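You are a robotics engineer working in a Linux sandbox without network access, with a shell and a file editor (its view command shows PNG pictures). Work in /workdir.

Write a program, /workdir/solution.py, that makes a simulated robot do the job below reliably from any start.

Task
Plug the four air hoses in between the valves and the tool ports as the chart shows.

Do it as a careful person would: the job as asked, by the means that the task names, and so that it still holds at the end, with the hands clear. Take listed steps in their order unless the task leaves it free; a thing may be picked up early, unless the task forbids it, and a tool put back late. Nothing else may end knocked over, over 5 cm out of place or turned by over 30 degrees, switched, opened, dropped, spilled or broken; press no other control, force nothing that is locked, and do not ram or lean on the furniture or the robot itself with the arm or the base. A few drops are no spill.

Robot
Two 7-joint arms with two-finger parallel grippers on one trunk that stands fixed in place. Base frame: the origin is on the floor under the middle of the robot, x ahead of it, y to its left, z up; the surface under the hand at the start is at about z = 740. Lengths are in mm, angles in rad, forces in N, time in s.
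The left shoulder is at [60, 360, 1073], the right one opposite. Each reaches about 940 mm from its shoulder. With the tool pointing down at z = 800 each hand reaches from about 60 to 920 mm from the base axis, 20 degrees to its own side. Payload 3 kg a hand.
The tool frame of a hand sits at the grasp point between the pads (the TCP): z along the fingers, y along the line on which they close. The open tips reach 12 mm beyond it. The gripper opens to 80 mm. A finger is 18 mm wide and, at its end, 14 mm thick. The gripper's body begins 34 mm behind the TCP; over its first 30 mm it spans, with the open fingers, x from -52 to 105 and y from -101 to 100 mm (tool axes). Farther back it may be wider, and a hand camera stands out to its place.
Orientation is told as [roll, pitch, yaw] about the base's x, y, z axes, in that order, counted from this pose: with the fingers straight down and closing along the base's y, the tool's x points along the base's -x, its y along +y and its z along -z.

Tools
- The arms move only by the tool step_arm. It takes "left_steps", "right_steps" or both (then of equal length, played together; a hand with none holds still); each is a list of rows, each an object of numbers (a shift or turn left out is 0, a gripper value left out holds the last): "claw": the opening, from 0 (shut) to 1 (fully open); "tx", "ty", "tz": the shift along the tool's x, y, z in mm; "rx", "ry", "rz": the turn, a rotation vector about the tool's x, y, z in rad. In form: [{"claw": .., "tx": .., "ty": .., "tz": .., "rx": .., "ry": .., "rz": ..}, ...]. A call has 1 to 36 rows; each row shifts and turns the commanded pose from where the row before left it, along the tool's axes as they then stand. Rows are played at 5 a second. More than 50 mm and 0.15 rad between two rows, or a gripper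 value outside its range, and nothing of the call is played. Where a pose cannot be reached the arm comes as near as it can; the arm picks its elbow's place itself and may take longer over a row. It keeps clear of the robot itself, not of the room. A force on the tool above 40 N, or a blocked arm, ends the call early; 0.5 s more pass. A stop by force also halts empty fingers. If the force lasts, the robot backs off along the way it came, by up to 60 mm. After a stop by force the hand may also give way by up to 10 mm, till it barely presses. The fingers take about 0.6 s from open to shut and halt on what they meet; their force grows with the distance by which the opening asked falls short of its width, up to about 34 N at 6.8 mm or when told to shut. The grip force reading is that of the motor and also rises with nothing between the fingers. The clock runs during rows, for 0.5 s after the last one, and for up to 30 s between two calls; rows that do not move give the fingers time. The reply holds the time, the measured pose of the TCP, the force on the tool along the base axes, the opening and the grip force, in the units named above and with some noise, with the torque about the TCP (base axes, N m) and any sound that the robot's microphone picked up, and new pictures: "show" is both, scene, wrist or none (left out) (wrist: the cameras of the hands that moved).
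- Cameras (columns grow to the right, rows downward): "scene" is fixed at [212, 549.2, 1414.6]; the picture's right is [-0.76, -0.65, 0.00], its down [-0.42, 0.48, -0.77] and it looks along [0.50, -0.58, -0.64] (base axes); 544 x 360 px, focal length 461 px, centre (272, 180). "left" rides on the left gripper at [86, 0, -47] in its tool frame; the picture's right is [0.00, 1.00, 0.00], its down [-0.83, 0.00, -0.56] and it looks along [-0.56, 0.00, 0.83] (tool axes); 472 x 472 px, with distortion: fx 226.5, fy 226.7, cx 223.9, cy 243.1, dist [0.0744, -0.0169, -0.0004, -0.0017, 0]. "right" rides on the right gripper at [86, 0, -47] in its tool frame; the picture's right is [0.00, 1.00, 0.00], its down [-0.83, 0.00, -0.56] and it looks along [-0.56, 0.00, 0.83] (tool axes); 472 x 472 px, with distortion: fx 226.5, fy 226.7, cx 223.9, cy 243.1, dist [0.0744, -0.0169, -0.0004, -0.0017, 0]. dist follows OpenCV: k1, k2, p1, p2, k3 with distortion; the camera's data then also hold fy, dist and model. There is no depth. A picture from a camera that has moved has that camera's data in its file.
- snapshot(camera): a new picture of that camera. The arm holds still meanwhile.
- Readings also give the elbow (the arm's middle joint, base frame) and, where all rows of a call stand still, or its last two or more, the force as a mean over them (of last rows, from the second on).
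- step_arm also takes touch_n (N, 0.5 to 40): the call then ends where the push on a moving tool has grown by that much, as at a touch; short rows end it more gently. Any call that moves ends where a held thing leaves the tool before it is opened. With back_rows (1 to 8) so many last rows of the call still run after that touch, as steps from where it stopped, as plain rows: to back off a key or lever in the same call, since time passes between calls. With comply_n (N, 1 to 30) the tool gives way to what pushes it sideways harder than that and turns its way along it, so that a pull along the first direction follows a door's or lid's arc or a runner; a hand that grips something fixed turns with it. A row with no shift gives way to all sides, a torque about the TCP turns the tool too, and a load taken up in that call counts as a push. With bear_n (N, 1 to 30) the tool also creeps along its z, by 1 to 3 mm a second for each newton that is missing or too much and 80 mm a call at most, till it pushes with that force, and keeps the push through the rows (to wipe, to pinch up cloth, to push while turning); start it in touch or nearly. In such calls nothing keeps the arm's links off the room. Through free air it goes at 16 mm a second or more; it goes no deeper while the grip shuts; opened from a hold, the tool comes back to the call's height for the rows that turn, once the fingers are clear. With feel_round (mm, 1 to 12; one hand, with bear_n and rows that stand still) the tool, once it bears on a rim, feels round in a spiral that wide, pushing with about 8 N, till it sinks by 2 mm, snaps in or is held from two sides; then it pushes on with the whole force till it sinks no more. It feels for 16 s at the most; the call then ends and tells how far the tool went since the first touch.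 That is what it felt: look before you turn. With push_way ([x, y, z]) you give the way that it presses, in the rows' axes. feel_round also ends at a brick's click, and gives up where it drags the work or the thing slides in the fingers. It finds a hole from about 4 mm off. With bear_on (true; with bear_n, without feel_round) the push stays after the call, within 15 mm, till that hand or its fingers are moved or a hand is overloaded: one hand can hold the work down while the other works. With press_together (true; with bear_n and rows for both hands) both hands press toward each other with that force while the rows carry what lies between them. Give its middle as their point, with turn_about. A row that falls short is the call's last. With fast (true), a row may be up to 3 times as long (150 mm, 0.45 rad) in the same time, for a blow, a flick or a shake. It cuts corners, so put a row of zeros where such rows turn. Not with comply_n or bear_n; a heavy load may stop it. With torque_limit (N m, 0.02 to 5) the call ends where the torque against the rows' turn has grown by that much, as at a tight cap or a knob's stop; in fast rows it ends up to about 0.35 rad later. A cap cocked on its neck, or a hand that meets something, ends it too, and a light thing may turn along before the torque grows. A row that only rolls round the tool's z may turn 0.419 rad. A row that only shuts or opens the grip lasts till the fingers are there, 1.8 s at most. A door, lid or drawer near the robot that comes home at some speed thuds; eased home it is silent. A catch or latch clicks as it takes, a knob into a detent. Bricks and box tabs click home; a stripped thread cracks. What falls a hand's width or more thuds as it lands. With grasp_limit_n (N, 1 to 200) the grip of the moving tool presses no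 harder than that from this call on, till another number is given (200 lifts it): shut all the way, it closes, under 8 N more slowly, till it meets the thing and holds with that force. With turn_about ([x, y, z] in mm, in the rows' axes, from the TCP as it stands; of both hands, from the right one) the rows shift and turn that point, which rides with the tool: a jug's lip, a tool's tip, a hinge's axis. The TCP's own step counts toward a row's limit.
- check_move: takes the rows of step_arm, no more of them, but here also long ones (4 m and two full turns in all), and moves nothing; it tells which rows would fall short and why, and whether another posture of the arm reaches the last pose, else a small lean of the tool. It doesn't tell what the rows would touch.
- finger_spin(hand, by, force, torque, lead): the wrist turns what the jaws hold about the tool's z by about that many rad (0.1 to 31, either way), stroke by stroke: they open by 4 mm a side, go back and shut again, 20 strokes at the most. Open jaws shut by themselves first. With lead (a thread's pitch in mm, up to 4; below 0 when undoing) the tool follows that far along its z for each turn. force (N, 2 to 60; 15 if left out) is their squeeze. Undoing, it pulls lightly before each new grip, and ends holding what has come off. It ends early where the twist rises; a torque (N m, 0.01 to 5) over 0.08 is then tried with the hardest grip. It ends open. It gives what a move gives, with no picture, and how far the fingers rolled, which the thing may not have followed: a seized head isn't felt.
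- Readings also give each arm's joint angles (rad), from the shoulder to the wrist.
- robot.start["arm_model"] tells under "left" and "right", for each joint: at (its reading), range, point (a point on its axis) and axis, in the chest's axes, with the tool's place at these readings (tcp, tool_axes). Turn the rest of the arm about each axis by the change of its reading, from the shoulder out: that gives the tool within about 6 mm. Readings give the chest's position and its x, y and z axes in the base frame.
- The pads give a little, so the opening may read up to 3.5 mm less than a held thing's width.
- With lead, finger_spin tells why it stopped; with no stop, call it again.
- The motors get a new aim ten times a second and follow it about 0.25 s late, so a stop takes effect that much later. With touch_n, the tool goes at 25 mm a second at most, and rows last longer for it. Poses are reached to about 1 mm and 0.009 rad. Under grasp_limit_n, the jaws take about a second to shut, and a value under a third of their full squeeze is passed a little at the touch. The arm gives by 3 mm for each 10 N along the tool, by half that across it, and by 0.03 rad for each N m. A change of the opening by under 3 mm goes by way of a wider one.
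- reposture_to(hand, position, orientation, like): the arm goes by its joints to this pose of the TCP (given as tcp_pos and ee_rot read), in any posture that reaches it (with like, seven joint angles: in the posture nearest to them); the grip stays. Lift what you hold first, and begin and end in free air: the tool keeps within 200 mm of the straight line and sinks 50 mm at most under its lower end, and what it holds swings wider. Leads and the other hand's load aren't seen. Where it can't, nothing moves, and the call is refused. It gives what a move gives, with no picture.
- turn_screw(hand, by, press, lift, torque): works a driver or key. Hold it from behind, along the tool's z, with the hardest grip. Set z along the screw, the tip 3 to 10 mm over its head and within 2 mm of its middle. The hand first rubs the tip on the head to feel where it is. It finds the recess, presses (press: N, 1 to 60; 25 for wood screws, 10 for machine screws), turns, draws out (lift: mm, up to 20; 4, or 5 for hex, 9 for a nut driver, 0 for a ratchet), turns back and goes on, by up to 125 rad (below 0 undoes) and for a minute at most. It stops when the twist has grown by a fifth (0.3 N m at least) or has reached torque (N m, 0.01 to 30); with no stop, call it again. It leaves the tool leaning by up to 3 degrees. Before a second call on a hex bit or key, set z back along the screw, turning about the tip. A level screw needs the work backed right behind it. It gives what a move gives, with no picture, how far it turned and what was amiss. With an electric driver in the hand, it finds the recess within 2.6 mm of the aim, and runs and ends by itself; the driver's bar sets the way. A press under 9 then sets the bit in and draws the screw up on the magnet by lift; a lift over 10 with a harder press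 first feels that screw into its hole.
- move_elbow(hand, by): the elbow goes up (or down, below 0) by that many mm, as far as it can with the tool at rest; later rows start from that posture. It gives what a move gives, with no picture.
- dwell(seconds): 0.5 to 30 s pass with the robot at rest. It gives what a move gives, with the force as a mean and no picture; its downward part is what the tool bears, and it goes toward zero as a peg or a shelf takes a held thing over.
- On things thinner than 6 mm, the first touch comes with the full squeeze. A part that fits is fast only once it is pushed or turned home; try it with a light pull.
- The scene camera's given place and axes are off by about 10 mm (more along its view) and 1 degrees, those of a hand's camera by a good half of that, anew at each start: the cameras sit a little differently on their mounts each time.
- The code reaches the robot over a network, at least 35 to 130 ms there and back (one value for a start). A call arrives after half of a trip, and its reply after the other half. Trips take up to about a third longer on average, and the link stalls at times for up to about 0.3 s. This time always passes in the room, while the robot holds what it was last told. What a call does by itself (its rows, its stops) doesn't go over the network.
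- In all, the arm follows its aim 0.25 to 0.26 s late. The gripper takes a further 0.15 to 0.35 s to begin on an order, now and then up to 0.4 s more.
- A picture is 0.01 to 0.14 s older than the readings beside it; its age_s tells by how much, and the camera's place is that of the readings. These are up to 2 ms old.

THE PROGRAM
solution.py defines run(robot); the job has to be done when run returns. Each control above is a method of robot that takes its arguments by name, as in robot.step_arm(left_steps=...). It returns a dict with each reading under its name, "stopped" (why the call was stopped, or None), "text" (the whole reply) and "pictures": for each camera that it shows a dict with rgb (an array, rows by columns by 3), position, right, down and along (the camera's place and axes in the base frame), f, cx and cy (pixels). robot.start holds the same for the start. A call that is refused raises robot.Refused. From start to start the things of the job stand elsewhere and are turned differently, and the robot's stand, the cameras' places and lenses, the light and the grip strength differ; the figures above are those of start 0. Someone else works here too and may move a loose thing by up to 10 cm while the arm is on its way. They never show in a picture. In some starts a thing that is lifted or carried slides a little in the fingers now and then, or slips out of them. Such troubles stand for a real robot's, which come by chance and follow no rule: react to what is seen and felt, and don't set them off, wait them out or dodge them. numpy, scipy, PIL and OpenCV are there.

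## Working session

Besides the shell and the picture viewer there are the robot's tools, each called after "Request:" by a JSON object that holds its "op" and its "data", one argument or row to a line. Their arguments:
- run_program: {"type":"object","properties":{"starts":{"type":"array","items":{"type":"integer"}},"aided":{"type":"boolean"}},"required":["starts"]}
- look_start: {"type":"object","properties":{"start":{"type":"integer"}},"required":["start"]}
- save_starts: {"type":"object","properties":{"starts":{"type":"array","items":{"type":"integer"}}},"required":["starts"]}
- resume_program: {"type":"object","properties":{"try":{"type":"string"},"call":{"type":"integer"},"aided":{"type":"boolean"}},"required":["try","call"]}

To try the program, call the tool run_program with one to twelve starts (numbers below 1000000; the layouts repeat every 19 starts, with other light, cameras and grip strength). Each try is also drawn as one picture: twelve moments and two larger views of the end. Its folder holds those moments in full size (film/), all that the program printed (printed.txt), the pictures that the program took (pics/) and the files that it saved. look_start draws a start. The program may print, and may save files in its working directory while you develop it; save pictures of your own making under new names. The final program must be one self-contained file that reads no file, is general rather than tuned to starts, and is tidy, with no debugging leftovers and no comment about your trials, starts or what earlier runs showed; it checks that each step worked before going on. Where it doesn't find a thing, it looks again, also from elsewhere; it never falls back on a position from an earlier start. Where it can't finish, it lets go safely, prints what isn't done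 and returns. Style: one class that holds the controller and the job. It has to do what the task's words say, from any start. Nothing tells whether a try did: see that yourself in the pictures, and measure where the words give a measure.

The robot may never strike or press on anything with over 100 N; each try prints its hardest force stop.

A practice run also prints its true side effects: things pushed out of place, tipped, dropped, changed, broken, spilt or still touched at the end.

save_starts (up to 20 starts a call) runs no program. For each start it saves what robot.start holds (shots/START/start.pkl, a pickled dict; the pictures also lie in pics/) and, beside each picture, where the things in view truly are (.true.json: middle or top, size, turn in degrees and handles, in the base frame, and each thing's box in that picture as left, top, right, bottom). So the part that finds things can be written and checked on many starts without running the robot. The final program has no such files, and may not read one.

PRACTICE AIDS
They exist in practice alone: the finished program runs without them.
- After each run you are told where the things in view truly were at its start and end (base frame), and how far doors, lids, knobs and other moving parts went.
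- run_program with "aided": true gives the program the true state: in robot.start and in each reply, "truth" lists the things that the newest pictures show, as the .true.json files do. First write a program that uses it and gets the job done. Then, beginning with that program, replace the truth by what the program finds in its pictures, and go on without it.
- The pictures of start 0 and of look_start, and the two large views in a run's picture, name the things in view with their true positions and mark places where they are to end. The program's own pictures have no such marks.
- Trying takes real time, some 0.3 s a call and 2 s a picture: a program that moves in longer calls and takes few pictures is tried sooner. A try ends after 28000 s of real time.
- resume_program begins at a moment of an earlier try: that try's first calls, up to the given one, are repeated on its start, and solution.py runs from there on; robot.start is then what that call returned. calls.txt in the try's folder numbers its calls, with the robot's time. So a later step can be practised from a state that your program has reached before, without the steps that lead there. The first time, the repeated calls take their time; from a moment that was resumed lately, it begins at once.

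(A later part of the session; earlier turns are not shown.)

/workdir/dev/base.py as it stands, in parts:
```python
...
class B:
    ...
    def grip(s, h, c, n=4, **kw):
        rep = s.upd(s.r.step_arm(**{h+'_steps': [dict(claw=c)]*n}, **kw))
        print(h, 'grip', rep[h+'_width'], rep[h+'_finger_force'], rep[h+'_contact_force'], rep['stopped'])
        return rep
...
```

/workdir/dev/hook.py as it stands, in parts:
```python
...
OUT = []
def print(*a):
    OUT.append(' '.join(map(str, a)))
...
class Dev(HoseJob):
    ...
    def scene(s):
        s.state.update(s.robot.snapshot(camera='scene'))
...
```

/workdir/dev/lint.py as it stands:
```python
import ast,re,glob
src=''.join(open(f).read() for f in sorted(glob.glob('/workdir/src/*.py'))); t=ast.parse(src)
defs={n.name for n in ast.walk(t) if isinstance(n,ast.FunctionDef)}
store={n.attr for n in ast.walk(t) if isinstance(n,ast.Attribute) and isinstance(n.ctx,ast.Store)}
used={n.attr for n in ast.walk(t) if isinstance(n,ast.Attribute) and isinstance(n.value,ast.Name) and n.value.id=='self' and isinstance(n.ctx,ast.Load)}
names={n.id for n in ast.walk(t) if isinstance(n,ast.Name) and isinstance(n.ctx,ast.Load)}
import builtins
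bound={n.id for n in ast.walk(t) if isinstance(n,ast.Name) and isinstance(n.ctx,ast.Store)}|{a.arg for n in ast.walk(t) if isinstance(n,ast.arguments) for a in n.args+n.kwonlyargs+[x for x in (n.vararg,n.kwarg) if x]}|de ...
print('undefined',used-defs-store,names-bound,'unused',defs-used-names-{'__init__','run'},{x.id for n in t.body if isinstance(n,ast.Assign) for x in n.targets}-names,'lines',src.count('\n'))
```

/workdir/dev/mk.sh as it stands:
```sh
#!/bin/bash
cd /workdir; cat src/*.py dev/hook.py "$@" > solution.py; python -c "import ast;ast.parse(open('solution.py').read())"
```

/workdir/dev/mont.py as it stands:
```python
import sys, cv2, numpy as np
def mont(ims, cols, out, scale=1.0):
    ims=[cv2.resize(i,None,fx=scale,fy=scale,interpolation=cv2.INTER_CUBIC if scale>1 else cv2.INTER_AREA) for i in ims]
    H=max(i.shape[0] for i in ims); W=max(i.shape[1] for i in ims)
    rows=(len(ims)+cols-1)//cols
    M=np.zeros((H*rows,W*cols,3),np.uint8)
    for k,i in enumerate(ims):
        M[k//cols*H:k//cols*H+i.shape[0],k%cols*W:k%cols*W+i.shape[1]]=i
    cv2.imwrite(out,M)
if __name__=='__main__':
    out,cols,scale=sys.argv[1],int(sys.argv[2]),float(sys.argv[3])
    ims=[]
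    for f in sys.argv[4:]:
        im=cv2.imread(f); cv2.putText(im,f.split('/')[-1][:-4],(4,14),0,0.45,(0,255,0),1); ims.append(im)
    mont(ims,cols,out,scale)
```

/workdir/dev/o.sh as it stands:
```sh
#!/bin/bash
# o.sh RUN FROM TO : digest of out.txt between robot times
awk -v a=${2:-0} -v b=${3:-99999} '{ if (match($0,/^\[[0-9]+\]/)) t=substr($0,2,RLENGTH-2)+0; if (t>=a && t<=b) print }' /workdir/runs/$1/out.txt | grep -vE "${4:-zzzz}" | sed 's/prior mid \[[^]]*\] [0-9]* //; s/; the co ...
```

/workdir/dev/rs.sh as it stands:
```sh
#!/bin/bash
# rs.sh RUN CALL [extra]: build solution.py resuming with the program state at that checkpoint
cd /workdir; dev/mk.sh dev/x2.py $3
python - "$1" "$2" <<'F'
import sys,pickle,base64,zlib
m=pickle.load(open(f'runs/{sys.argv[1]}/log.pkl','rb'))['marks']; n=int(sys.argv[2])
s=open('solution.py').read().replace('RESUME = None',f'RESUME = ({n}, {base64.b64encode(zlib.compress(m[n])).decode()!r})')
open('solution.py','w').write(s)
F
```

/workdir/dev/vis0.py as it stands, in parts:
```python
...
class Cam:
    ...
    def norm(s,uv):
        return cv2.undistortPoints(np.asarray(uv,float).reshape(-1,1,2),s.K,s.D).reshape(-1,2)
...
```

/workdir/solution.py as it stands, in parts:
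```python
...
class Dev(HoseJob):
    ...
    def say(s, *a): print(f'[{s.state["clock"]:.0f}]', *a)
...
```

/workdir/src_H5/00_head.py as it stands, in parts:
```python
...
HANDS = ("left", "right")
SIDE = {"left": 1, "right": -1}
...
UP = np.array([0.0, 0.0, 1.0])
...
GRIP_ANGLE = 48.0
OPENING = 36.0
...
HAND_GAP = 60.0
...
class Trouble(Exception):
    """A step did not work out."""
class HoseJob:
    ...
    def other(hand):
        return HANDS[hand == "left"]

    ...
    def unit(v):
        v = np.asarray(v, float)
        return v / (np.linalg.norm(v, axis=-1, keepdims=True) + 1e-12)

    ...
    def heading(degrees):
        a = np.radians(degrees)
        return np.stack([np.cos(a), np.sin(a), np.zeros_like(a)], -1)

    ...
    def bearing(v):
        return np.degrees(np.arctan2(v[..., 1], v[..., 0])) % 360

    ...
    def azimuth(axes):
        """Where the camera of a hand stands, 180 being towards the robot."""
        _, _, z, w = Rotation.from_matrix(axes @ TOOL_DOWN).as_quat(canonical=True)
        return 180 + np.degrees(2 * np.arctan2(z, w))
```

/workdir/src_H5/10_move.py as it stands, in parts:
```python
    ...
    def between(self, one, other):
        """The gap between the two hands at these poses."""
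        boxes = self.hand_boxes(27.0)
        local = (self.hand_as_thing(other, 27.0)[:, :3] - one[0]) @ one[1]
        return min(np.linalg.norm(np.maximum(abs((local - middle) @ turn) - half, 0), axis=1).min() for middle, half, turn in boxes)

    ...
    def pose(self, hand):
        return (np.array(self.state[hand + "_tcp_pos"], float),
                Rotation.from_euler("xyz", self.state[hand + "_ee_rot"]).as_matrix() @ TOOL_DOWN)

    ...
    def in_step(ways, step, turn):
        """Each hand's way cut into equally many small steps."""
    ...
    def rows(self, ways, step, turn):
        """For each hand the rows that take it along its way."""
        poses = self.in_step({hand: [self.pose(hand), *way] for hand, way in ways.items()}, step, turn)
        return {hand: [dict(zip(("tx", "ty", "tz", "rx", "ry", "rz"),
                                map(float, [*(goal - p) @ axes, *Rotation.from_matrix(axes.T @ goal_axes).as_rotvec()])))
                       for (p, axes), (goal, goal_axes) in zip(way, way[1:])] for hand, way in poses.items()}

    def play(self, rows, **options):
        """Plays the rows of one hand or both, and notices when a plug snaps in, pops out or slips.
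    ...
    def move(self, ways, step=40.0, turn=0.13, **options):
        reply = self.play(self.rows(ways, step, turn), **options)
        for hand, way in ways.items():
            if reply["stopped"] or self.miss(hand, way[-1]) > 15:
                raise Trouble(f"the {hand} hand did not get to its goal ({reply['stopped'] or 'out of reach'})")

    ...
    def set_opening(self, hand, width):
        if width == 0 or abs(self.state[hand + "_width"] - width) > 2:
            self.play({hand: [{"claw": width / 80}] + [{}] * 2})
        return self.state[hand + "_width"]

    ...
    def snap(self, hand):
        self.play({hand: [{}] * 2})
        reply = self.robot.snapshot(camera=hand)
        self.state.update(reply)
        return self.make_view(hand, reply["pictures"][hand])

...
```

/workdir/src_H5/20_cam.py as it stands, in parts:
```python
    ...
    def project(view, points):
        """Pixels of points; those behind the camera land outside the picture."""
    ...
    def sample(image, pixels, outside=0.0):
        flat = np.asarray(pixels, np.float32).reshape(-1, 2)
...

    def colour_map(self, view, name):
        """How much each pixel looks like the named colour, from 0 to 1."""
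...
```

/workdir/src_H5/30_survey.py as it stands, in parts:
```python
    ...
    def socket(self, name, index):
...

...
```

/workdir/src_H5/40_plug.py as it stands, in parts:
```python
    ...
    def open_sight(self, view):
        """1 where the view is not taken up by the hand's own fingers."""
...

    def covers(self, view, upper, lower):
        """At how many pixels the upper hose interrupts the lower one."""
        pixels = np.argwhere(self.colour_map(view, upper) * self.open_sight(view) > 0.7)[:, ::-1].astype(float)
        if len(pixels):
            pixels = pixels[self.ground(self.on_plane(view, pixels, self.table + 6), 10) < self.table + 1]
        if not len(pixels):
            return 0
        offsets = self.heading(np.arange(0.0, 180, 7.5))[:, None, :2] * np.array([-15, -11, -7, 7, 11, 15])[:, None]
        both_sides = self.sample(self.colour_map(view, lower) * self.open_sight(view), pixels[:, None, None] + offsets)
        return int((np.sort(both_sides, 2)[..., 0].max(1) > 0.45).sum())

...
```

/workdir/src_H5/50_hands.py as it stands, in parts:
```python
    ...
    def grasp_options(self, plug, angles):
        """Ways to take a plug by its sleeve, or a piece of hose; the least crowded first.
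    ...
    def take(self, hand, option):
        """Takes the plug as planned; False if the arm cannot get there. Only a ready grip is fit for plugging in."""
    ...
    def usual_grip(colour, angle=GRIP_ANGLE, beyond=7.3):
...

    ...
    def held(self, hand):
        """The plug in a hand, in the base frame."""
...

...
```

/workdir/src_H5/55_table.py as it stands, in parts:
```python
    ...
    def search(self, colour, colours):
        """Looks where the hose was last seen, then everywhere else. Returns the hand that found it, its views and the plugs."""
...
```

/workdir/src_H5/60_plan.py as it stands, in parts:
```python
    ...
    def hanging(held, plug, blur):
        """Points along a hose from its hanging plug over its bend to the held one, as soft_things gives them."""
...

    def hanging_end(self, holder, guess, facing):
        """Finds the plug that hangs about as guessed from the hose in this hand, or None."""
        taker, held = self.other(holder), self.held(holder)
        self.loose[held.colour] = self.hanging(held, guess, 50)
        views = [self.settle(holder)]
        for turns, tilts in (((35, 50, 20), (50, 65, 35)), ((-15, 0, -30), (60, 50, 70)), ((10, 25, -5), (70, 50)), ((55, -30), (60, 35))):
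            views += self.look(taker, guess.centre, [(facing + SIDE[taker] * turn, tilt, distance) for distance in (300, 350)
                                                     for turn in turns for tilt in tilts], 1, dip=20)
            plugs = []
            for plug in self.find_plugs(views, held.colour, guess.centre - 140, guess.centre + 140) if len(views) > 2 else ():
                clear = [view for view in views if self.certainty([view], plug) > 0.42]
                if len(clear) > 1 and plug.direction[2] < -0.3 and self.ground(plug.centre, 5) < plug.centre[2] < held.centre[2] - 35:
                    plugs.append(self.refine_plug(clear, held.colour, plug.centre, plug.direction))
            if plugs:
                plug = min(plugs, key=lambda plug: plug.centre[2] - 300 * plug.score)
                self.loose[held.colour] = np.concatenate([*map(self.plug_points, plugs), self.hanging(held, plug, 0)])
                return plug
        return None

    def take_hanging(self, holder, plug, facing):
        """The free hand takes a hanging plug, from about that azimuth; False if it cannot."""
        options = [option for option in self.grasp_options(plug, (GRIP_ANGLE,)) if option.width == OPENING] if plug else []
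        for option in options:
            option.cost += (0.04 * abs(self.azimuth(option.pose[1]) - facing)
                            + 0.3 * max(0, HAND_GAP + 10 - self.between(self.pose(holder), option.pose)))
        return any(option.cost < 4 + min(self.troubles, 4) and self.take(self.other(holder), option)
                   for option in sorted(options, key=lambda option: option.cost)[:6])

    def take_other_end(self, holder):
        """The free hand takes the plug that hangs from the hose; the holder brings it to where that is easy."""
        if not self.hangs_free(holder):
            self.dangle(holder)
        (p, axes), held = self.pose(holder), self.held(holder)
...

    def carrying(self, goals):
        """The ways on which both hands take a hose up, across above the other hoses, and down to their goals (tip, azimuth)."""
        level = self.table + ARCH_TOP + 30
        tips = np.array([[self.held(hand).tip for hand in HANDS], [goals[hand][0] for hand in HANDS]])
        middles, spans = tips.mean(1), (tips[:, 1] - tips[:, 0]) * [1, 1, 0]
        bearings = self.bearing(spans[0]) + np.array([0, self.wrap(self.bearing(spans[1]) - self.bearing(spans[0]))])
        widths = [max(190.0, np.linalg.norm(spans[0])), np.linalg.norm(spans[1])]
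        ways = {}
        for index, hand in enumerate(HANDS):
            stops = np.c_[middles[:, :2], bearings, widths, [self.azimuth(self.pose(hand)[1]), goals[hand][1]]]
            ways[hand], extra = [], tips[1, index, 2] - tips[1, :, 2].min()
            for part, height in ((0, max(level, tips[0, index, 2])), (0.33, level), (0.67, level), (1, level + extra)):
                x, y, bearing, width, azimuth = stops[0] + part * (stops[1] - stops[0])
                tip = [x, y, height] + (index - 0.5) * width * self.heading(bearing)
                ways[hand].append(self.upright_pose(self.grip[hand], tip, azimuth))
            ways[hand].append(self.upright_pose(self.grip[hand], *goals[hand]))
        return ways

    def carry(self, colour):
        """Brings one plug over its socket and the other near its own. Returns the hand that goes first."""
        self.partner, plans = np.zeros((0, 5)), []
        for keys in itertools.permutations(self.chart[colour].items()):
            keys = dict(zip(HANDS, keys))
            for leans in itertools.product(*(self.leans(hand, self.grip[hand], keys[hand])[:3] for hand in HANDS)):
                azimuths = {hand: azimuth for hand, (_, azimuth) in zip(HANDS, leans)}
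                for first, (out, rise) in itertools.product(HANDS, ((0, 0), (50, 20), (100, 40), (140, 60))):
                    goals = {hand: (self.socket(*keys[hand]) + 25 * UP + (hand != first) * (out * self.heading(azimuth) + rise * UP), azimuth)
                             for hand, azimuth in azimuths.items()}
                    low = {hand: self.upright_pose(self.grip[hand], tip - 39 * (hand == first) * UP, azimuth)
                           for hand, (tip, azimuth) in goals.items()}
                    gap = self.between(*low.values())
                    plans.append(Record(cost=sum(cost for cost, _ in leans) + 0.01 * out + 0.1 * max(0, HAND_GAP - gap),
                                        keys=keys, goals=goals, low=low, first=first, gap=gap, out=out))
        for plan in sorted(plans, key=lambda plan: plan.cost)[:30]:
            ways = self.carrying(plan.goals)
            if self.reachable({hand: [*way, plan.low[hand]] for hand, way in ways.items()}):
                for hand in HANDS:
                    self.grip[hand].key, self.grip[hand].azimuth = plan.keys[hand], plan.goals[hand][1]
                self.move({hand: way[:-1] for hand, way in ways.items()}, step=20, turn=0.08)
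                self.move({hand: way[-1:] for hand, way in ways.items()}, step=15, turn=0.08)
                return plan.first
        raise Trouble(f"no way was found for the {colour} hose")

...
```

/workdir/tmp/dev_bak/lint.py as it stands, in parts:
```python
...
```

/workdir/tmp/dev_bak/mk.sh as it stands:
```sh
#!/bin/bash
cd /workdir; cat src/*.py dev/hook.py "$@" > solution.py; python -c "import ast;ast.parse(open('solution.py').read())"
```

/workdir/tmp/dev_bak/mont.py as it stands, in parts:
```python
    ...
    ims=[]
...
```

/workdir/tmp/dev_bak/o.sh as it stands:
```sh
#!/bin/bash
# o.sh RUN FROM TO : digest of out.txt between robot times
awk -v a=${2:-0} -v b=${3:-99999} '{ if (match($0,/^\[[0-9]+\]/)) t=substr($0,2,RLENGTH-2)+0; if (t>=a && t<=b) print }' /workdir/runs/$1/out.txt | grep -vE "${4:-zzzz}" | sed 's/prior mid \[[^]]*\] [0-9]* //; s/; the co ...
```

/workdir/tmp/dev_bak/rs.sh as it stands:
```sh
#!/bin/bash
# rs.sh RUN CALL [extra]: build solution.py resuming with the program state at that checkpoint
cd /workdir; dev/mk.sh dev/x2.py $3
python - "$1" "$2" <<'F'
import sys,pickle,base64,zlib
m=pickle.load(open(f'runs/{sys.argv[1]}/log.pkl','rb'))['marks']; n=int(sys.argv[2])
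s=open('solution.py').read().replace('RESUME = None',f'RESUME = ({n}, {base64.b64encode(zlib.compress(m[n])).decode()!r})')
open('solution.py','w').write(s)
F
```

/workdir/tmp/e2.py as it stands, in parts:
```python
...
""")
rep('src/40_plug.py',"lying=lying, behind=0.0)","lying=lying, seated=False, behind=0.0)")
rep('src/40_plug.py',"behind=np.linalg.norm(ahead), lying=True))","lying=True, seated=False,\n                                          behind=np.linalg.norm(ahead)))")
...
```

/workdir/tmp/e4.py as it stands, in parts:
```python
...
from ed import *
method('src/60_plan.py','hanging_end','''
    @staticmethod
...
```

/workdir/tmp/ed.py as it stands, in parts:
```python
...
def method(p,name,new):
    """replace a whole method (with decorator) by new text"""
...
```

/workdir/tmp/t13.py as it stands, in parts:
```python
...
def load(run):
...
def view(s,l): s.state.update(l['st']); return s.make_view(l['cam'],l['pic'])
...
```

View /workdir/tmp/m.png

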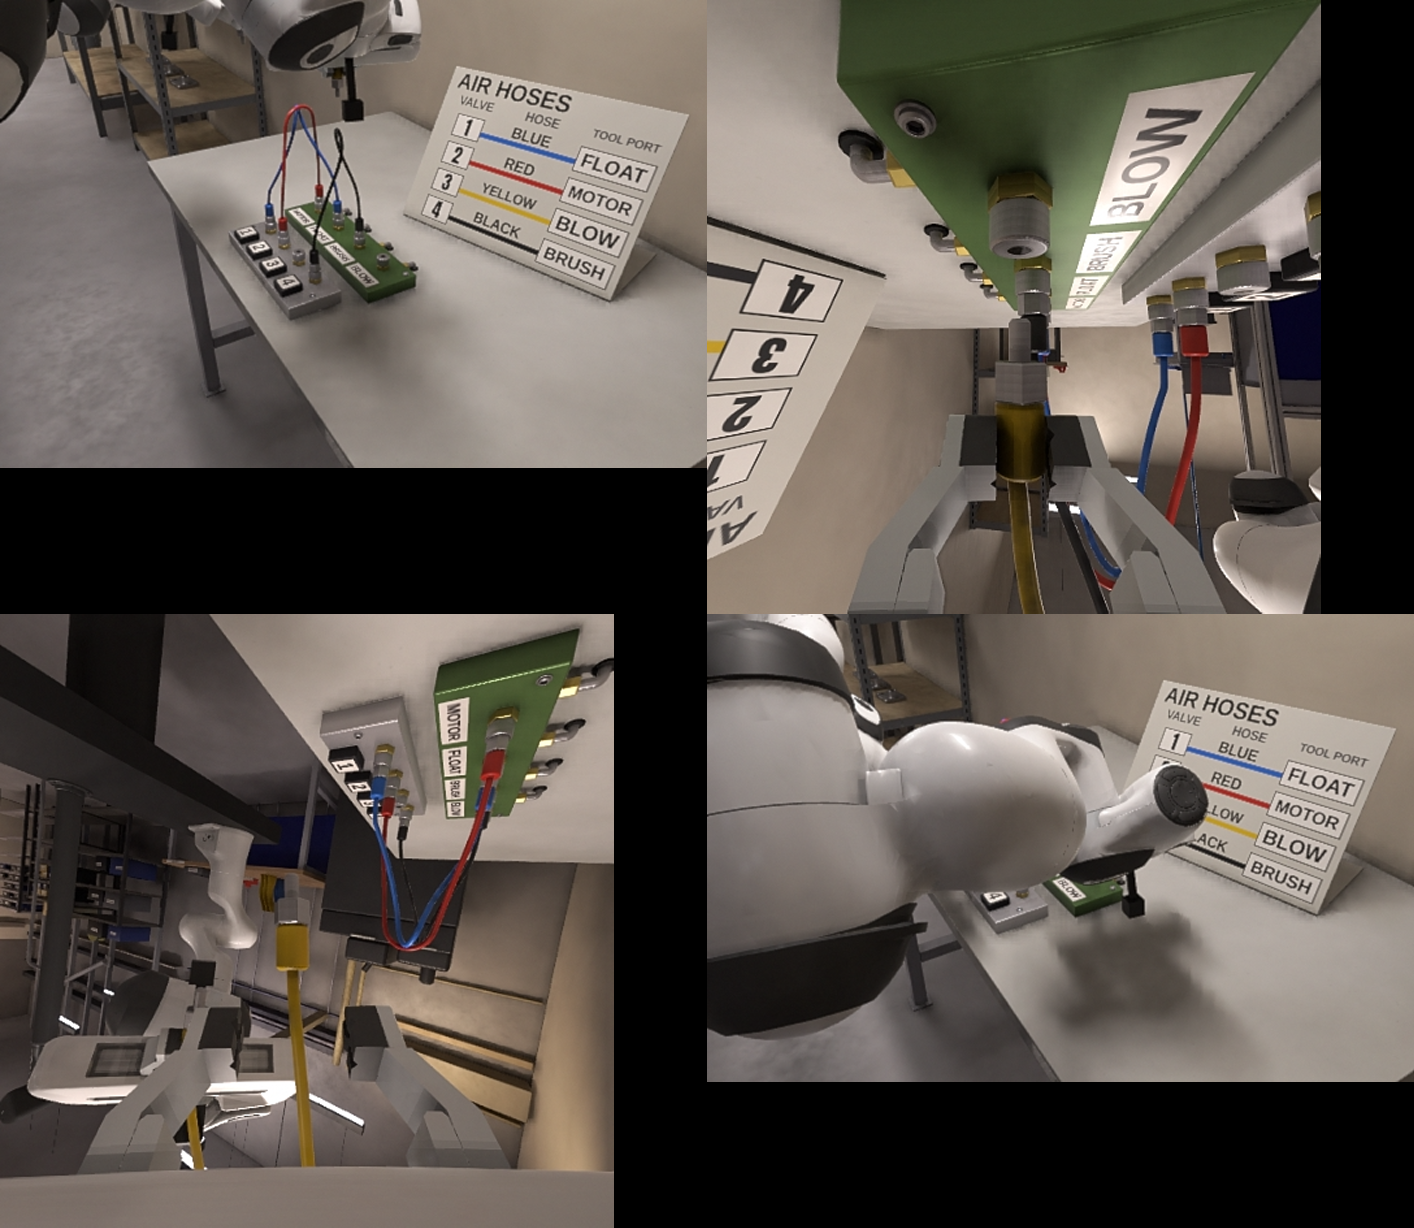

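```bash
cd /workdir && cat > tmp/t16.py <<'E'
exec(open('/workdir/tmp/t13.py').read().split("if __name__")[0])
s,L=load('040_start21')
l=L[84]; s.state.update(l['st']); s.seated=l['seated']; print(l['name'],l['cam'],l['st']['clock'])
p,ax=s.pose('left'); s.state['left_tcp_pos']=list(p+50*ax[:,2])
s.grip={h:s.usual_grip('yellow') for h in HANDS}
for h in HANDS: print(h,s.pose(h)[0],s.azimuth(s.pose(h)[1]),np.degrees(np.arccos(-s.pose(h)[1][2,2])),s.state[h+'_joint angles'],s.state[h+'_elbow'])
goals={'left':(s.socket('valve',2)+25*UP+50*s.heading(180.)+20*UP,180.),'right':(s.socket('port',3)+25*UP,260.)}
ways=s.carrying(goals)
P=s.in_step({h:[s.pose(h),*w[:-1]] for h,w in ways.items()},20,0.08)
for i,(a,b) in enumerate(zip(P['left'],P['right'])):
    print(i,a[0],round(s.azimuth(a[1])),b[0],round(s.azimuth(b[1])),round(s.between(a,b)),round(np.linalg.norm(a[0]-b[0])))
E
python tmp/t16.py
```

```text
drift/take left 808.1
left [702. 286. 989.] 65.22572232393998 59.70879604204187 [2.559, -1.309, -1.946, 0.745, -0.159, 1.983, -1.71] [365.8, 466.0, 1125.1]
right [ 618.  254. 1074.] 224.86259535874348 48.300342129528396 [0.792, 0.614, 0.031, 1.522, -0.232, 0.166, 0.239] [232.0, -183.8, 1283.2]
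0 [702. 286. 989.] 65 [ 618.  254. 1074.] 225 72 124
1 [ 711.  288. 1005.] 65 [ 608.  252. 1076.] 225 80 129
2 [ 719.  290. 1021.] 65 [ 599.  249. 1078.] 225 88 139
3 [ 727.  292. 1038.] 65 [ 589.  247. 1080.] 225 99 152
4 [ 735.  294. 1054.] 65 [ 579.  244. 1082.] 225 113 166
5 [ 744.  295. 1070.] 65 [ 569.  242. 1084.] 225 128 183
6 [ 752.  297. 1086.] 65 [ 559.  240. 1086.] 225 144 201
7 [ 748.  290. 1086.] 69 [ 565.  221. 1086.] 226 139 196
8 [ 744.  283. 1086.] 73 [ 570.  202. 1086.] 227 135 192
9 [ 739.  276. 1086.] 77 [ 576.  183. 1086.] 228 132 188
10 [ 735.  269. 1086.] 80 [ 581.  164. 1086.] 230 130 187
11 [ 731.  262. 1086.] 84 [ 586.  146. 1086.] 231 130 186
12 [ 727.  255. 1086.] 88 [ 592.  127. 1086.] 232 130 186
13 [ 723.  248. 1086.] 92 [ 597.  108. 1086.] 233 132 188
14 [ 719.  241. 1086.] 96 [ 603.   89. 1086.] 234 135 191
15 [ 715.  234. 1086.] 99 [ 608.   71. 1086.] 235 138 195
16 [ 711.  227. 1086.] 103 [ 614.   52. 1086.] 236 142 200
17 [ 703.  213. 1086.] 107 [ 623.   36. 1086.] 238 136 194
18 [ 695.  199. 1086.] 112 [ 632.   21. 1086.] 239 130 189
19 [ 687.  185. 1086.] 116 [ 642.    5. 1086.] 240 121 185
20 [ 680.  170. 1086.] 120 [ 651.  -11. 1086.] 242 113 183
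21 [ 672.  156. 1086.] 125 [ 660.  -26. 1086.] 243 107 183
22 [ 664.  142. 1086.] 129 [ 670.  -42. 1086.] 244 103 184
23 [ 656.  128. 1086.] 133 [ 679.  -58. 1086.] 246 100 187
24 [ 649.  114. 1086.] 138 [ 688.  -73. 1086.] 247 99 191
25 [ 641.   99. 1086.] 142 [ 698.  -89. 1086.] 248 100 197
26 [ 636.   81. 1088.] 146 [ 704.  -97. 1086.] 250 90 191
27 [ 632.   63. 1090.] 150 [ 711. -106. 1086.] 251 81 187
28 [ 627.   45. 1092.] 153 [ 717. -114. 1086.] 252 75 183
29 [ 622.   28. 1094.] 157 [ 724. -122. 1086.] 253 70 181
30 [ 617.   10. 1096.] 161 [ 730. -130. 1086.] 254 67 180
31 [ 613.   -8. 1098.] 165 [ 736. -139. 1086.] 255 66 180
32 [ 608.  -26. 1100.] 169 [ 743. -147. 1086.] 257 67 181
33 [ 603.  -44. 1102.] 172 [ 749. -155. 1086.] 258 69 184
34 [ 598.  -62. 1104.] 176 [ 756. -163. 1086.] 259 72 188
35 [ 594.  -80. 1106.] 180 [ 762. -172. 1086.] 260 75 193
```

```bash
cd /workdir && cat > tmp/t17.py <<'E'
exec(open('/workdir/tmp/t13.py').read().split("if __name__")[0])
import os
for d in sorted(glob.glob('/workdir/runs/040_*')+glob.glob('/workdir/runs/039_*')):
    run=os.path.basename(d); s,L=load(run); lines=open(d+'/out.txt').read().split('\n'); col=None
    for n,l in enumerate(lines):
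        m=re.match(r'\[\d+\] == (\w+)',l)
        if m: col=m.group(1)
        m=re.match(r'\[(\d+)\] hanging \[.*#\[([\d, ]+)\] off \[.*?\] \[(.*?)\] dir (\d+) (\d+)',l)
        if not m: continue
        V=[view(s,L[int(i)]) for i in m.group(2).split(',')]; a,e=np.radians([float(m.group(4)),float(m.group(5))])
        dr=np.array([np.cos(a)*np.sin(e),np.sin(a)*np.sin(e),-np.cos(e)]); c=np.array([float(x) for x in m.group(3).split()])-13.5*dr
        nxt=[x for x in lines[n+1:n+40] if ' take ' in x and 'unreachable' not in x][:1]; res=[x for x in lines[n+1:n+60] if x.startswith('Trouble') or '==' in x][:1]
        az=float(re.search(r'az (\d+)',nxt[0]).group(1)) if nxt else 0
        u=s.unit(s.heading(az)-dr*(s.heading(az)@dr)); w=np.cross(dr,u)
        g=np.stack(np.meshgrid(np.arange(-30,30.1,1.5),np.arange(-30,30.1,1.5)),-1).reshape(-1,2)
        t=np.arange(30,85,6.); 
        P=c-t[:,None]*dr+(g@np.array([u,w]))[:,None]*(((t-10)/60)**1.5)[:,None]
        sc=sum((s.sample(s.colour_map(v,col),s.project(v,P))*s.sample(s.open_sight(v),s.project(v,P))).mean(1) for v in V)/len(V)-1e-4*(g**2).sum(1)
        print(run[3:],m.group(1),col,len(V),g[sc.argmax()],round(sc.max(),2),res[0][9:40] if res and res[0][0]=='T' else '')
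E
python tmp/t17.py | awk '{printf "%s | ", $0; if (NR%3==0) print ""}' | sed 's/_start//g; s/  */ /g; s/\. / /g; s/\.\]/]/g'
```

```text
18 136 blue 3 [-4 4] 0.8 | 18 274 black 3 [0 4] 0.99 | 18 311 black 3 [ 0 -3] 0.84 | 
18 438 red 3 [ 2 -4] 0.78 | 18 577 yellow 3 [9 3] 0.47 | 19 136 blue 3 [ 2 -2] 0.68 | 
19 277 black 3 [-2 4] 1.0 | 19 313 black 3 [ 0 -4] 0.82 | 19 444 red 3 [ 0 -6] 0.86 | 
19 580 yellow 3 [ 0 -8] 0.98 | 19 617 yellow 3 [2 4] 0.83 | 20 152 black 3 [2 6] 0.82 | 
20 312 blue 2 [-2 4] 1.0 | 20 349 blue 3 [ 0 -4] 0.73 | 20 497 yellow 3 [10 -4] 0.89 the fingers missed the yellow p | 
20 530 yellow 3 [12 -3] 0.9 the fingers missed the yellow p | 20 567 yellow 3 [12 -3] 0.89 the fingers missed the yellow p | 20 676 yellow 3 [-2 -9] 0.58 | 
20 857 red 3 [ 2 -4] 1.0 | 20 896 red 3 [-3 4] 0.78 | 21 135 black 3 [0 4] 1.0 | 
21 172 black 3 [-2 -2] 0.81 | 21 240 black 3 [-4 4] 0.81 | 21 375 blue 3 [2 4] 1.0 | 
21 416 blue 3 [-3 -4] 0.86 | 21 566 red 3 [ 0 -4] 0.76 | 21 693 yellow 3 [ 2 -6] 0.99 | 
21 741 yellow 3 [ 2 -4] 0.99 | 21 777 yellow 3 [-2 3] 0.98 | 21 802 yellow 3 [-3 4] 0.99 | 
22 140 black 3 [-3 4] 0.99 | 22 281 blue 3 [6 0] 0.99 | 22 318 blue 3 [4 0] 1.0 | 
22 358 blue 3 [4 0] 1.0 | 22 505 yellow 3 [ 2 -3] 0.86 | 22 647 red 3 [ 2 -6] 1.0 | 
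22 682 red 3 [0 4] 0.83 | 24 140 blue 2 [-15 9] 0.97 | 24 291 black 3 [0 4] 1.0 | 
24 328 black 3 [-2 -3] 0.87 | 24 457 yellow 3 [ 2 -6] 0.78 | 24 615 red 3 [ 2 -4] 1.0 | 
24 653 red 3 [-3 4] 0.94 | 30 139 black 3 [0 2] 0.65 | 30 280 blue 2 [2 4] 1.0 | 
30 317 blue 3 [-2 -4] 0.8 | 30 463 yellow 3 [ 2 -8] 0.82 | 30 614 red 3 [ 0 -4] 0.83 | 
35 135 blue 3 [0 4] 0.8 | 35 205 blue 2 [-2 -4] 1.0 | 35 346 black 3 [0 6] 0.8 | 
35 492 yellow 3 [ 0 -6] 0.82 | 35 559 yellow 2 [-4 3] 0.96 | 4 133 black 3 [0 6] 0.99 | 
4 170 black 3 [-3 -4] 0.83 | 4 298 blue 3 [ 4 -2] 0.75 | 4 359 blue 2 [8 0] 0.97 | 
4 545 yellow 2 [ 3 -8] 0.97 | 4 583 yellow 3 [-3 -4] 0.98 the other end of the yellow hos | 4 609 yellow 3 [-3 -4] 0.93 the other end of the yellow hos | 
4 649 yellow 3 [-4 -4] 0.8 | 4 793 red 3 [ 0 -4] 0.83 | 9 179 blue 2 [-20 12] 0.95 | 
9 322 black 3 [0 4] 1.0 | 9 358 black 3 [-2 -3] 0.93 | 9 492 yellow 3 [-3 -4] 0.73 | 
9 640 red 3 [ 0 -6] 0.99 | 9 678 red 3 [-2 4] 0.82 | 
```

```bash
cd /workdir && dev/o.sh 040_start4 490 700 "File|\^|~|bear_n|held #|RECOVER|plug_in" | cut -c1-200 | head -50
```

```text
[492] == yellow held ['left'] seated 4 call 367
[545] hanging [ 715. 296. 1141.] waited 25 #[54, 55] off [ 61. 8. -63.] [777. 205. 895.] dir 71 19 0.71 [([775, 203, 896], 17)]
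[545] take right yellow [770. 197. 910.] az 205 tilt 63 w 36 angle 48 behind 0 cost 1.6
[562] == yellow held ['left', 'right'] seated 4 call 415
[570] handed over {'left': array([ 726., 379., 1095.]), 'right': array([ 645., 184., 1129.])}
[570] == yellow held ['right'] seated 4 call 420
[583] hanging [ 645. 184. 1129.] waited 5 #[58, 59, 60] off [-104. -27. 33.] [ 621. 228. 1065.] dir 304 18 0.73 [([621, 228, 1065], 17)]
[609] hanging [ 726. 232. 1041.] waited 5 #[62, 63, 64] off [-1. -1. -0.] [701. 276. 977.] dir 306 17 0.68 [([701, 276, 977], 17)]
Trouble: the other end of the yellow hose could not be taken
[619] == yellow held ['right'] seated 4 call 463
[619] unreachable right: row 3 (row 3: the arm is stretched; short by 9 mm and 0.052 rad; another posture of the arm reaches the last pose) of 29
[619] unreachable right: row 3 (row 3: the arm is stretched; short by 9 mm and 0.052 rad; another posture of the arm reaches the last pose) of 29
[619] unreachable right: row 3 (row 3: the arm is stretched; short by 9 mm and 0.052 rad; another posture of the arm reaches the last pose) of 29
[619] unreachable right: row 3 (row 3: the arm is stretched; short by 9 mm and 0.052 rad; another posture of the arm reaches the last pose) of 29
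[619] unreachable right: row 6 (row 6: the arm is stretched; short by 10 mm and 0 rad; another posture of the arm reaches the last pose) of 27
[619] unreachable right: row 6 (row 6: the arm is stretched; short by 10 mm and 0 rad; another posture of the arm reaches the last pose) of 27
[619] unreachable right: row 6 (row 6: the arm is stretched; short by 10 mm and 0 rad; another posture of the arm reaches the last pose) of 27
[619] unreachable right: row 6 (row 6: the arm is stretched; short by 10 mm and 0 rad; another posture of the arm reaches the last pose) of 27
[619] unreachable right: row 4 (row 4: the arm is stretched; short by 5 mm and 0.017 rad; another posture of the arm reaches the last pose) of 27
[619] unreachable right: row 4 (row 4: the arm is stretched; short by 5 mm and 0.017 rad; another posture of the arm reaches the last pose) of 27
[619] unreachable right: row 4 (row 4: the arm is stretched; short by 5 mm and 0.017 rad; another posture of the arm reaches the last pose) of 27
[619] unreachable right: row 4 (row 4: the arm is stretched; short by 5 mm and 0.017 rad; another posture of the arm reaches the last pose) of 27
[649] hanging [ 714. -395. 1141.] waited 5 #[66, 67, 68] off [-38. -3. 5.] [ 677. -301. 965.] dir 276 26 0.72 [([677, -302, 965], 26)]
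[649] take left yellow [ 672. -290. 978.] az 148 tilt 68 w 36 angle 48 behind 0 cost 1.4
[662] == yellow held ['right', 'left'] seated 4 call 503
[672] carried left [(('valve', 2), 170), (('port', 3), 280)] gap 63
[693] SEATED ('valve', 2) True [796]
[693] == yellow held ['right'] seated 5 call 517
```

```bash
cd /workdir && cat > dev/x5.py <<'E'

_play = Dev.play
def pl(s, rows, **o):
    if len(rows) < 2: return _play(s, rows, **o)
    n = len(rows['left'])
    for a, b in zip([0, 16, 20, 22, 24, 26, 28, 30, 32], [16, 20, 22, 24, 26, 28, 30, 32, n]):
        r = _play(s, {h: x[a:b] for h, x in rows.items()}, **o)
        s.say(b, {h: (s.pose(h)[0].round(), round(s.azimuth(s.pose(h)[1])), r[h + '_contact_force']) for h in HANDS}, round(s.between(*map(s.pose, HANDS))), r['left_joint angles'], r['left_elbow'], r['right_elbow'])
        if r['stopped']:
            for h in HANDS: s.snap(h)
            s.scene(); break
    raise RuntimeError('done')
Dev.play = pl
E
dev/rs.sh 040_start21 629 dev/x5.py && python dev/lint.py
```

```text
undefined set() set() unused set() set() lines 1366
```

Request:
{"op": "resume_program", "data": {
  "try": "040_start21",
  "call": 629,
  "aided": true
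}}

```text
start 21: the program ran to its end; ended at 929 s after 60 calls; force stops 0; side effects: ah yellow a is still touched; ah yellow b is still touched; picture: runs/042_start21/film.png
truly, at the start (base frame, mm): blue air hose middle [850.0, -489.0, 744.0]; blue hose plug middle [764.0, -399.0, 748.0], turned -123.0 degrees; blue hose plug middle [734.0, -446.0, 748.0], turned -123.0 degrees; red air hose middle [738.0, 294.0, 744.0]; red hose plug middle [614.0, 300.0, 748.0], turned -80.0 degrees; red hose plug middle [624.0, 245.0, 748.0], turned -80.0 degrees; yellow air hose middle [803.0, 153.0, 744.0]; yellow hose plug middle [698.0, 217.0, 748.0], turned -108.0 degrees; yellow hose plug middle [678.0, 165.0, 748.0], turned -108.0 degrees; black air hose middle [789.0, -333.0, 744.0]; black hose plug middle [678.0, -277.0, 748.0], turned -104.0 degrees; black hose plug middle [665.0, -331.0, 748.0], turned -104.0 degrees
truly, at the end (base frame, mm): blue air hose middle [679.0, 74.0, 843.0]; blue hose plug middle [561.0, 54.0, 754.0], turned -131.0 degrees; blue hose plug middle [652.0, 40.0, 796.0], turned -123.0 degrees; red air hose middle [711.0, 16.0, 914.0]; red hose plug middle [764.0, 63.0, 796.0], turned -177.0 degrees; red hose plug middle [652.0, -20.0, 796.0], turned -175.0 degrees; yellow air hose middle [704.0, 251.0, 1205.0]; yellow hose plug middle [647.0, 190.0, 1113.0], turned 45.0 degrees; yellow hose plug middle [724.0, 325.0, 1073.0], turned -6.0 degrees; black air hose middle [712.0, -115.0, 913.0]; black hose plug middle [764.0, -88.0, 796.0], turned -89.0 degrees; black hose plug middle [652.0, -140.0, 796.0], turned -73.0 degrees
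seated 6 ['the yellow plug slipped in the right hand', 'the yellow plug slipped in the left hand', "dLocalError: cannot access local variable 'reply' where it is not associated with a value\n", 'real 75 calls 30 checks 10 views 8']
```

```bash
cd /workdir && cat > tmp/t18.py <<'E'
exec(open('/workdir/tmp/t13.py').read().split("if __name__")[0])
s,L=load('040_start21'); l=L[84]
st={k:l['st'][k] for k in l['st'] if k.endswith(('tcp_pos','ee_rot','joint angles'))}
open('/workdir/dev/x5.py','w').write(f'''
ST={st!r}
BL={ {k:v.tolist() for k,v in s.blocks.items()}!r}
def run(robot):
    s=Dev(robot); s.blocks={{k:np.array(v) for k,v in BL.items()}}; s.table={float(s.table)}
    try:
      for rep,(oL,rL,oR,rR,step) in enumerate(((50,20,0,0,1),(100,40,0,0,1),(100,40,0,0,0))):
        s.grip={{}}
        for h in HANDS: s.state.update(s.robot.reposture_to(hand=h,position=[400.,SIDE[h]*500.,1150.],orientation=[0.,0.,0.],like=s.posture[h]))
        for h in HANDS:
            s.state.update(s.robot.reposture_to(hand=h,position=ST[h+'_tcp_pos'],orientation=ST[h+'_ee_rot'],like=ST[h+'_joint angles'])); s.set_opening(h,15)
        p,ax=s.pose('left'); s.move({{'left':[(p+50*ax[:,2],ax)]}})
        s.grip={{h:s.usual_grip('yellow') for h in HANDS}}
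        goals={{'left':(s.socket('valve',2)+25*UP+oL*s.heading(180.)+rL*UP,180.),'right':(s.socket('port',3)+25*UP,260.)}}
        ways=s.carrying(goals); s.grip={{}}
        rows=s.rows({{h:w[:-1] for h,w in ways.items()}},20,0.08); n=len(rows['left'])
        cuts=[0,n] if step else [0,10,14,18,20,22,24,26,28,30,32,n]
        for a,b in zip(cuts,cuts[1:]):
            r=s.play({{h:x[a:b] for h,x in rows.items()}})
            s.say(b,n,{{h:(s.pose(h)[0].round(),round(s.azimuth(s.pose(h)[1]))) for h in HANDS}},r['left_contact_force'],r['left_joint angles'],r['left_elbow'],r['stopped'])
            if r['stopped']: s.scene(); break
    except Exception: print(traceback.format_exc()[-500:])
    builtins.print('\\n'.join(OUT))
''')
E
python tmp/t18.py && dev/mk.sh dev/x2.py dev/x5.py && echo ok
```

```text
ok
```

Request:
{"op": "run_program", "data": {
  "starts": [21]
}}

```text
start 21: the program ran to its end; ended at 82 s after 31 calls; force stops 0; side effects: none; picture: runs/043_start21/film.png
truly, at the start (base frame, mm): blue air hose middle [850.0, -489.0, 744.0]; blue hose plug middle [764.0, -399.0, 748.0], turned -123.0 degrees; blue hose plug middle [734.0, -446.0, 748.0], turned -123.0 degrees; red air hose middle [738.0, 294.0, 744.0]; red hose plug middle [614.0, 300.0, 748.0], turned -80.0 degrees; red hose plug middle [624.0, 245.0, 748.0], turned -80.0 degrees; yellow air hose middle [803.0, 153.0, 744.0]; yellow hose plug middle [698.0, 217.0, 748.0], turned -108.0 degrees; yellow hose plug middle [678.0, 165.0, 748.0], turned -108.0 degrees; black air hose middle [789.0, -333.0, 744.0]; black hose plug middle [678.0, -277.0, 748.0], turned -104.0 degrees; black hose plug middle [665.0, -331.0, 748.0], turned -104.0 degrees
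truly, at the end (base frame, mm): blue air hose middle [850.0, -489.0, 744.0]; blue hose plug middle [764.0, -399.0, 748.0], turned -123.0 degrees; blue hose plug middle [734.0, -446.0, 748.0], turned -123.0 degrees; red air hose middle [738.0, 294.0, 744.0]; red hose plug middle [614.0, 300.0, 748.0], turned -80.0 degrees; red hose plug middle [624.0, 245.0, 748.0], turned -80.0 degrees; yellow air hose middle [803.0, 153.0, 744.0]; yellow hose plug middle [698.0, 217.0, 748.0], turned -108.0 degrees; yellow hose plug middle [678.0, 165.0, 748.0], turned -108.0 degrees; black air hose middle [789.0, -333.0, 744.0]; black hose plug middle [678.0, -277.0, 748.0], turned -104.0 degrees; black hose plug middle [665.0, -331.0, 748.0], turned -104.0 degrees; hose chart middle [1066.0, -171.0, 873.0], turned -74.0 degrees
, 0.7] [2.857, -0.494, -1.904, 1.871, -1.463, 0.986, 1.637] [247.7, 333.6, 1341.4] None
[50] 37 37 {'left': (array([ 542.,  -80., 1128.]), 180), 'right': (array([ 761., -173., 1086.]), 260)} [-0.1, 0.4, -0.1] [1.232, 0.077, -0.421, 2.023, -0.988, 0.665, 1.51] [124.9, 277.1, 1382.2] None
[68] 10 37 {'left': (array([ 735.,  276., 1086.]), 79), 'right': (array([ 576.,  167., 1087.]), 229)} [1.0, -0.2, -0.3] [2.222, -1.068, -1.765, 1.405, -0.206, 1.349, -1.487] [297.2, 537.1, 1208.7] None
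[70] 14 37 {'left': (array([ 716.,  252., 1086.]), 93), 'right': (array([ 592.,   95., 1086.]), 233)} [0.6, -0.4, 0.5] [2.059, -0.977, -1.707, 1.731, -0.178, 0.997, -1.306] [259.0, 557.3, 1238.9] None
[71] 18 37 {'left': (array([ 694.,  221., 1085.]), 107), 'right': (array([ 614.,   27., 1086.]), 238)} [-0.2, -0.3, 0.2] [1.957, -0.855, -1.658, 2.004, -0.15, 0.635, -1.093] [230.0, 553.2, 1274.4] None
[72] 20 37 {'left': (array([ 673.,  194., 1085.]), 116), 'right': (array([ 634.,   -5., 1086.]), 241)} [0.3, -1.3, 0.3] [1.92, -0.747, -1.62, 2.154, -0.12, 0.422, -0.944] [210.1, 534.8, 1301.2] None
[74] 22 37 {'left': (array([ 654.,  167., 1086.]), 125), 'right': (array([ 655.,  -36., 1086.]), 243)} [0.6, 0.3, 0.2] [1.909, -0.609, -1.585, 2.272, -0.072, 0.222, -0.782] [199.7, 504.1, 1333.4] None
[75] 24 37 {'left': (array([ 634.,  139., 1085.]), 133), 'right': (array([ 673.,  -68., 1086.]), 246)} [0.7, 0.6, -0.3] [1.918, -0.436, -1.545, 2.361, 0.003, 0.052, -0.613] [183.3, 456.6, 1359.0] None
[76] 26 37 {'left': (array([ 614.,  111., 1085.]), 142), 'right': (array([ 694., -103., 1087.]), 248)} [-0.1, -0.3, -0.1] [1.908, -0.251, -1.464, 2.417, 0.108, -0.063, -0.435] [164.2, 397.4, 1380.8] None
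[77] 28 37 {'left': (array([ 600.,   76., 1091.]), 149), 'right': (array([ 705., -115., 1086.]), 250)} [0.2, 0.6, -0.6] [1.724, -0.056, -1.208, 2.412, 0.187, -0.093, -0.241] [132.6, 335.5, 1389.1] None
[79] 30 37 {'left': (array([ 589.,   43., 1100.]), 156), 'right': (array([ 717., -128., 1086.]), 253)} [0.4, 0.1, -0.3] [1.124, -0.014, -0.689, 2.302, -0.897, 0.021, 0.899] [131.9, 329.6, 1391.0] None
[80] 32 37 {'left': (array([ 576.,    7., 1108.]), 163), 'right': (array([ 731., -140., 1085.]), 255)} [0.0, 0.5, 0.8] [1.155, -0.014, -0.618, 2.229, -1.073, 0.206, 1.22] [131.0, 322.9, 1386.9] None
[82] 37 37 {'left': (array([ 546.,  -80., 1125.]), 180), 'right': (array([ 762., -172., 1085.]), 260)} [0.3, 0.0, -0.7] [1.267, 0.091, -0.466, 2.018, -0.979, 0.651, 1.501] [126.6, 274.6, 1377.7] None
```

```bash
cd /workdir; head -4 runs/043_start21/printed.txt | cut -c1-330; python - <<'E'
import pickle
s=pickle.load(open('/workdir/shots/0/start.pkl','rb'))
for j in s['arm_model']['left']['joints'] if 'joints' in s['arm_model']['left'] else []: print(j['range'])
print(s['arm_model']['left'].keys())
E
```

```text
[24] 35 35 {'left': (array([ 595.,  -81., 1105.]), 181), 'right': (array([ 762., -171., 1085.]), 260)} [-0.4, -0.6, 0.7] [2.857, -0.494, -1.904, 1.871, -1.463, 0.986, 1.637] [247.7, 333.6, 1341.4] None
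[50] 37 37 {'left': (array([ 542.,  -80., 1128.]), 180), 'right': (array([ 761., -173., 1086.]), 260)} [-0.1, 0.4, -0.1] [1.232, 0.077, -0.421, 2.023, -0.988, 0.665, 1.51] [124.9, 277.1, 1382.2] None
[68] 10 37 {'left': (array([ 735.,  276., 1086.]), 79), 'right': (array([ 576.,  167., 1087.]), 229)} [1.0, -0.2, -0.3] [2.222, -1.068, -1.765, 1.405, -0.206, 1.349, -1.487] [297.2, 537.1, 1208.7] None
[70] 14 37 {'left': (array([ 716.,  252., 1086.]), 93), 'right': (array([ 592.,   95., 1086.]), 233)} [0.6, -0.4, 0.5] [2.059, -0.977, -1.707, 1.731, -0.178, 0.997, -1.306] [259.0, 557.3, 1238.9] None
dict_keys(['at', 'range', 'point', 'axis', 'slides', 'tcp', 'tool_axes'])
```

```bash
cd /workdir && cat > tmp/e6.py <<'E'
exec(open('/workdir/tmp/ed.py').read())
# 1: carry
rep('src/60_plan.py','''    def carrying(self, goals):
        """The ways on which both hands take a hose up, across above the other hoses, and down to their goals (tip, azimuth)."""''',
'''    def carrying(self, goals, back):
        """The ways on which both hands take a hose up and that far back, across above the other hoses, and down to their goals (tip, azimuth)."""''')
rep('src/60_plan.py','''        bearings = self.bearing(spans[0])''','''        middles[0] -= back * self.unit(middles[0] * [1, 1, 0])
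        bearings = self.bearing(spans[0])''')
rep('src/60_plan.py','''        for plan in sorted(plans, key=lambda plan: plan.cost)[:30]:
            ways = self.carrying(plan.goals)
''','''        for plan, back in itertools.product(sorted(plans, key=lambda plan: plan.cost)[:20], (0, 70, 140)):
            ways = self.carrying(plan.goals, back)
''')
rep('src/60_plan.py','''        raise Trouble(f"no way was found for the {colour} hose")''','''        self.grip[HANDS[self.troubles % 2]].ready = False
        raise Trouble(f"no way was found for the {colour} hose")''')
rep('src/60_plan.py',"keys=keys, goals=goals, low=low, first=first, gap=gap, out=out))","keys=keys, goals=goals, low=low, first=first))")
# 2: bow
rep('src/60_plan.py','''                self.loose[held.colour] = np.concatenate([*map(self.plug_points, plugs), self.hanging(held, plug, 0)])
''','''                plug.bow = self.bow(views, plug)
                self.loose[held.colour] = np.concatenate([*map(self.plug_points, plugs), self.hanging(held, plug, 0)])
''')
method('src/60_plan.py','take_hanging','''
    def take_hanging(self, holder, plug, facing):
        """The free hand takes a hanging plug, from about that azimuth; False if it cannot.

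        Where the hose bows towards the hand, which would push the plug away, a flatter grip will do."""
        options = [option for option in self.grasp_options(plug, (GRIP_ANGLE, 64)) if option.width == OPENING] if plug else []
        for option in options:
            axes = option.pose[1]
            option.cost += (0.04 * abs(self.azimuth(axes) - facing) + 0.3 * max(0, HAND_GAP + 10 - self.between(self.pose(holder), option.pose))
                            + (max(0, -axes[:, 2] @ plug.bow - 5) if option.angle == GRIP_ANGLE else 3.5))
        return any(option.cost < 4 + min(self.troubles, 4) and self.take(self.other(holder), option)
                   for option in sorted(options, key=lambda option: option.cost)[:6])
''')
rep('src/40_plug.py','''    def covers(self, view, upper, lower):''','''    def bow(self, views, plug):
        """How far the hose has left the axis of its plug 70 mm behind the sleeve."""
        grid = np.stack(np.meshgrid(*[np.arange(-24, 24.1, 1.5)] * 2), -1).reshape(-1, 2)
        offsets, behind = grid @ np.linalg.svd(plug.direction[None])[2][1:], np.arange(30, 85, 6.0)[:, None]
        points = plug.centre - behind * plug.direction + offsets[:, None] * ((behind - 10) / 60) ** 1.5
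        seen = np.mean([self.sample(self.colour_map(view, plug.colour) * self.open_sight(view), self.project(view, points))
                        for view in views], (0, 2))
        return offsets[np.argmax(seen - 3e-4 * np.square(grid).sum(1))]

    def covers(self, view, upper, lower):''')
E
python tmp/e6.py && python dev/lint.py
```

```text
undefined set() set() unused set() set() lines 1381
```

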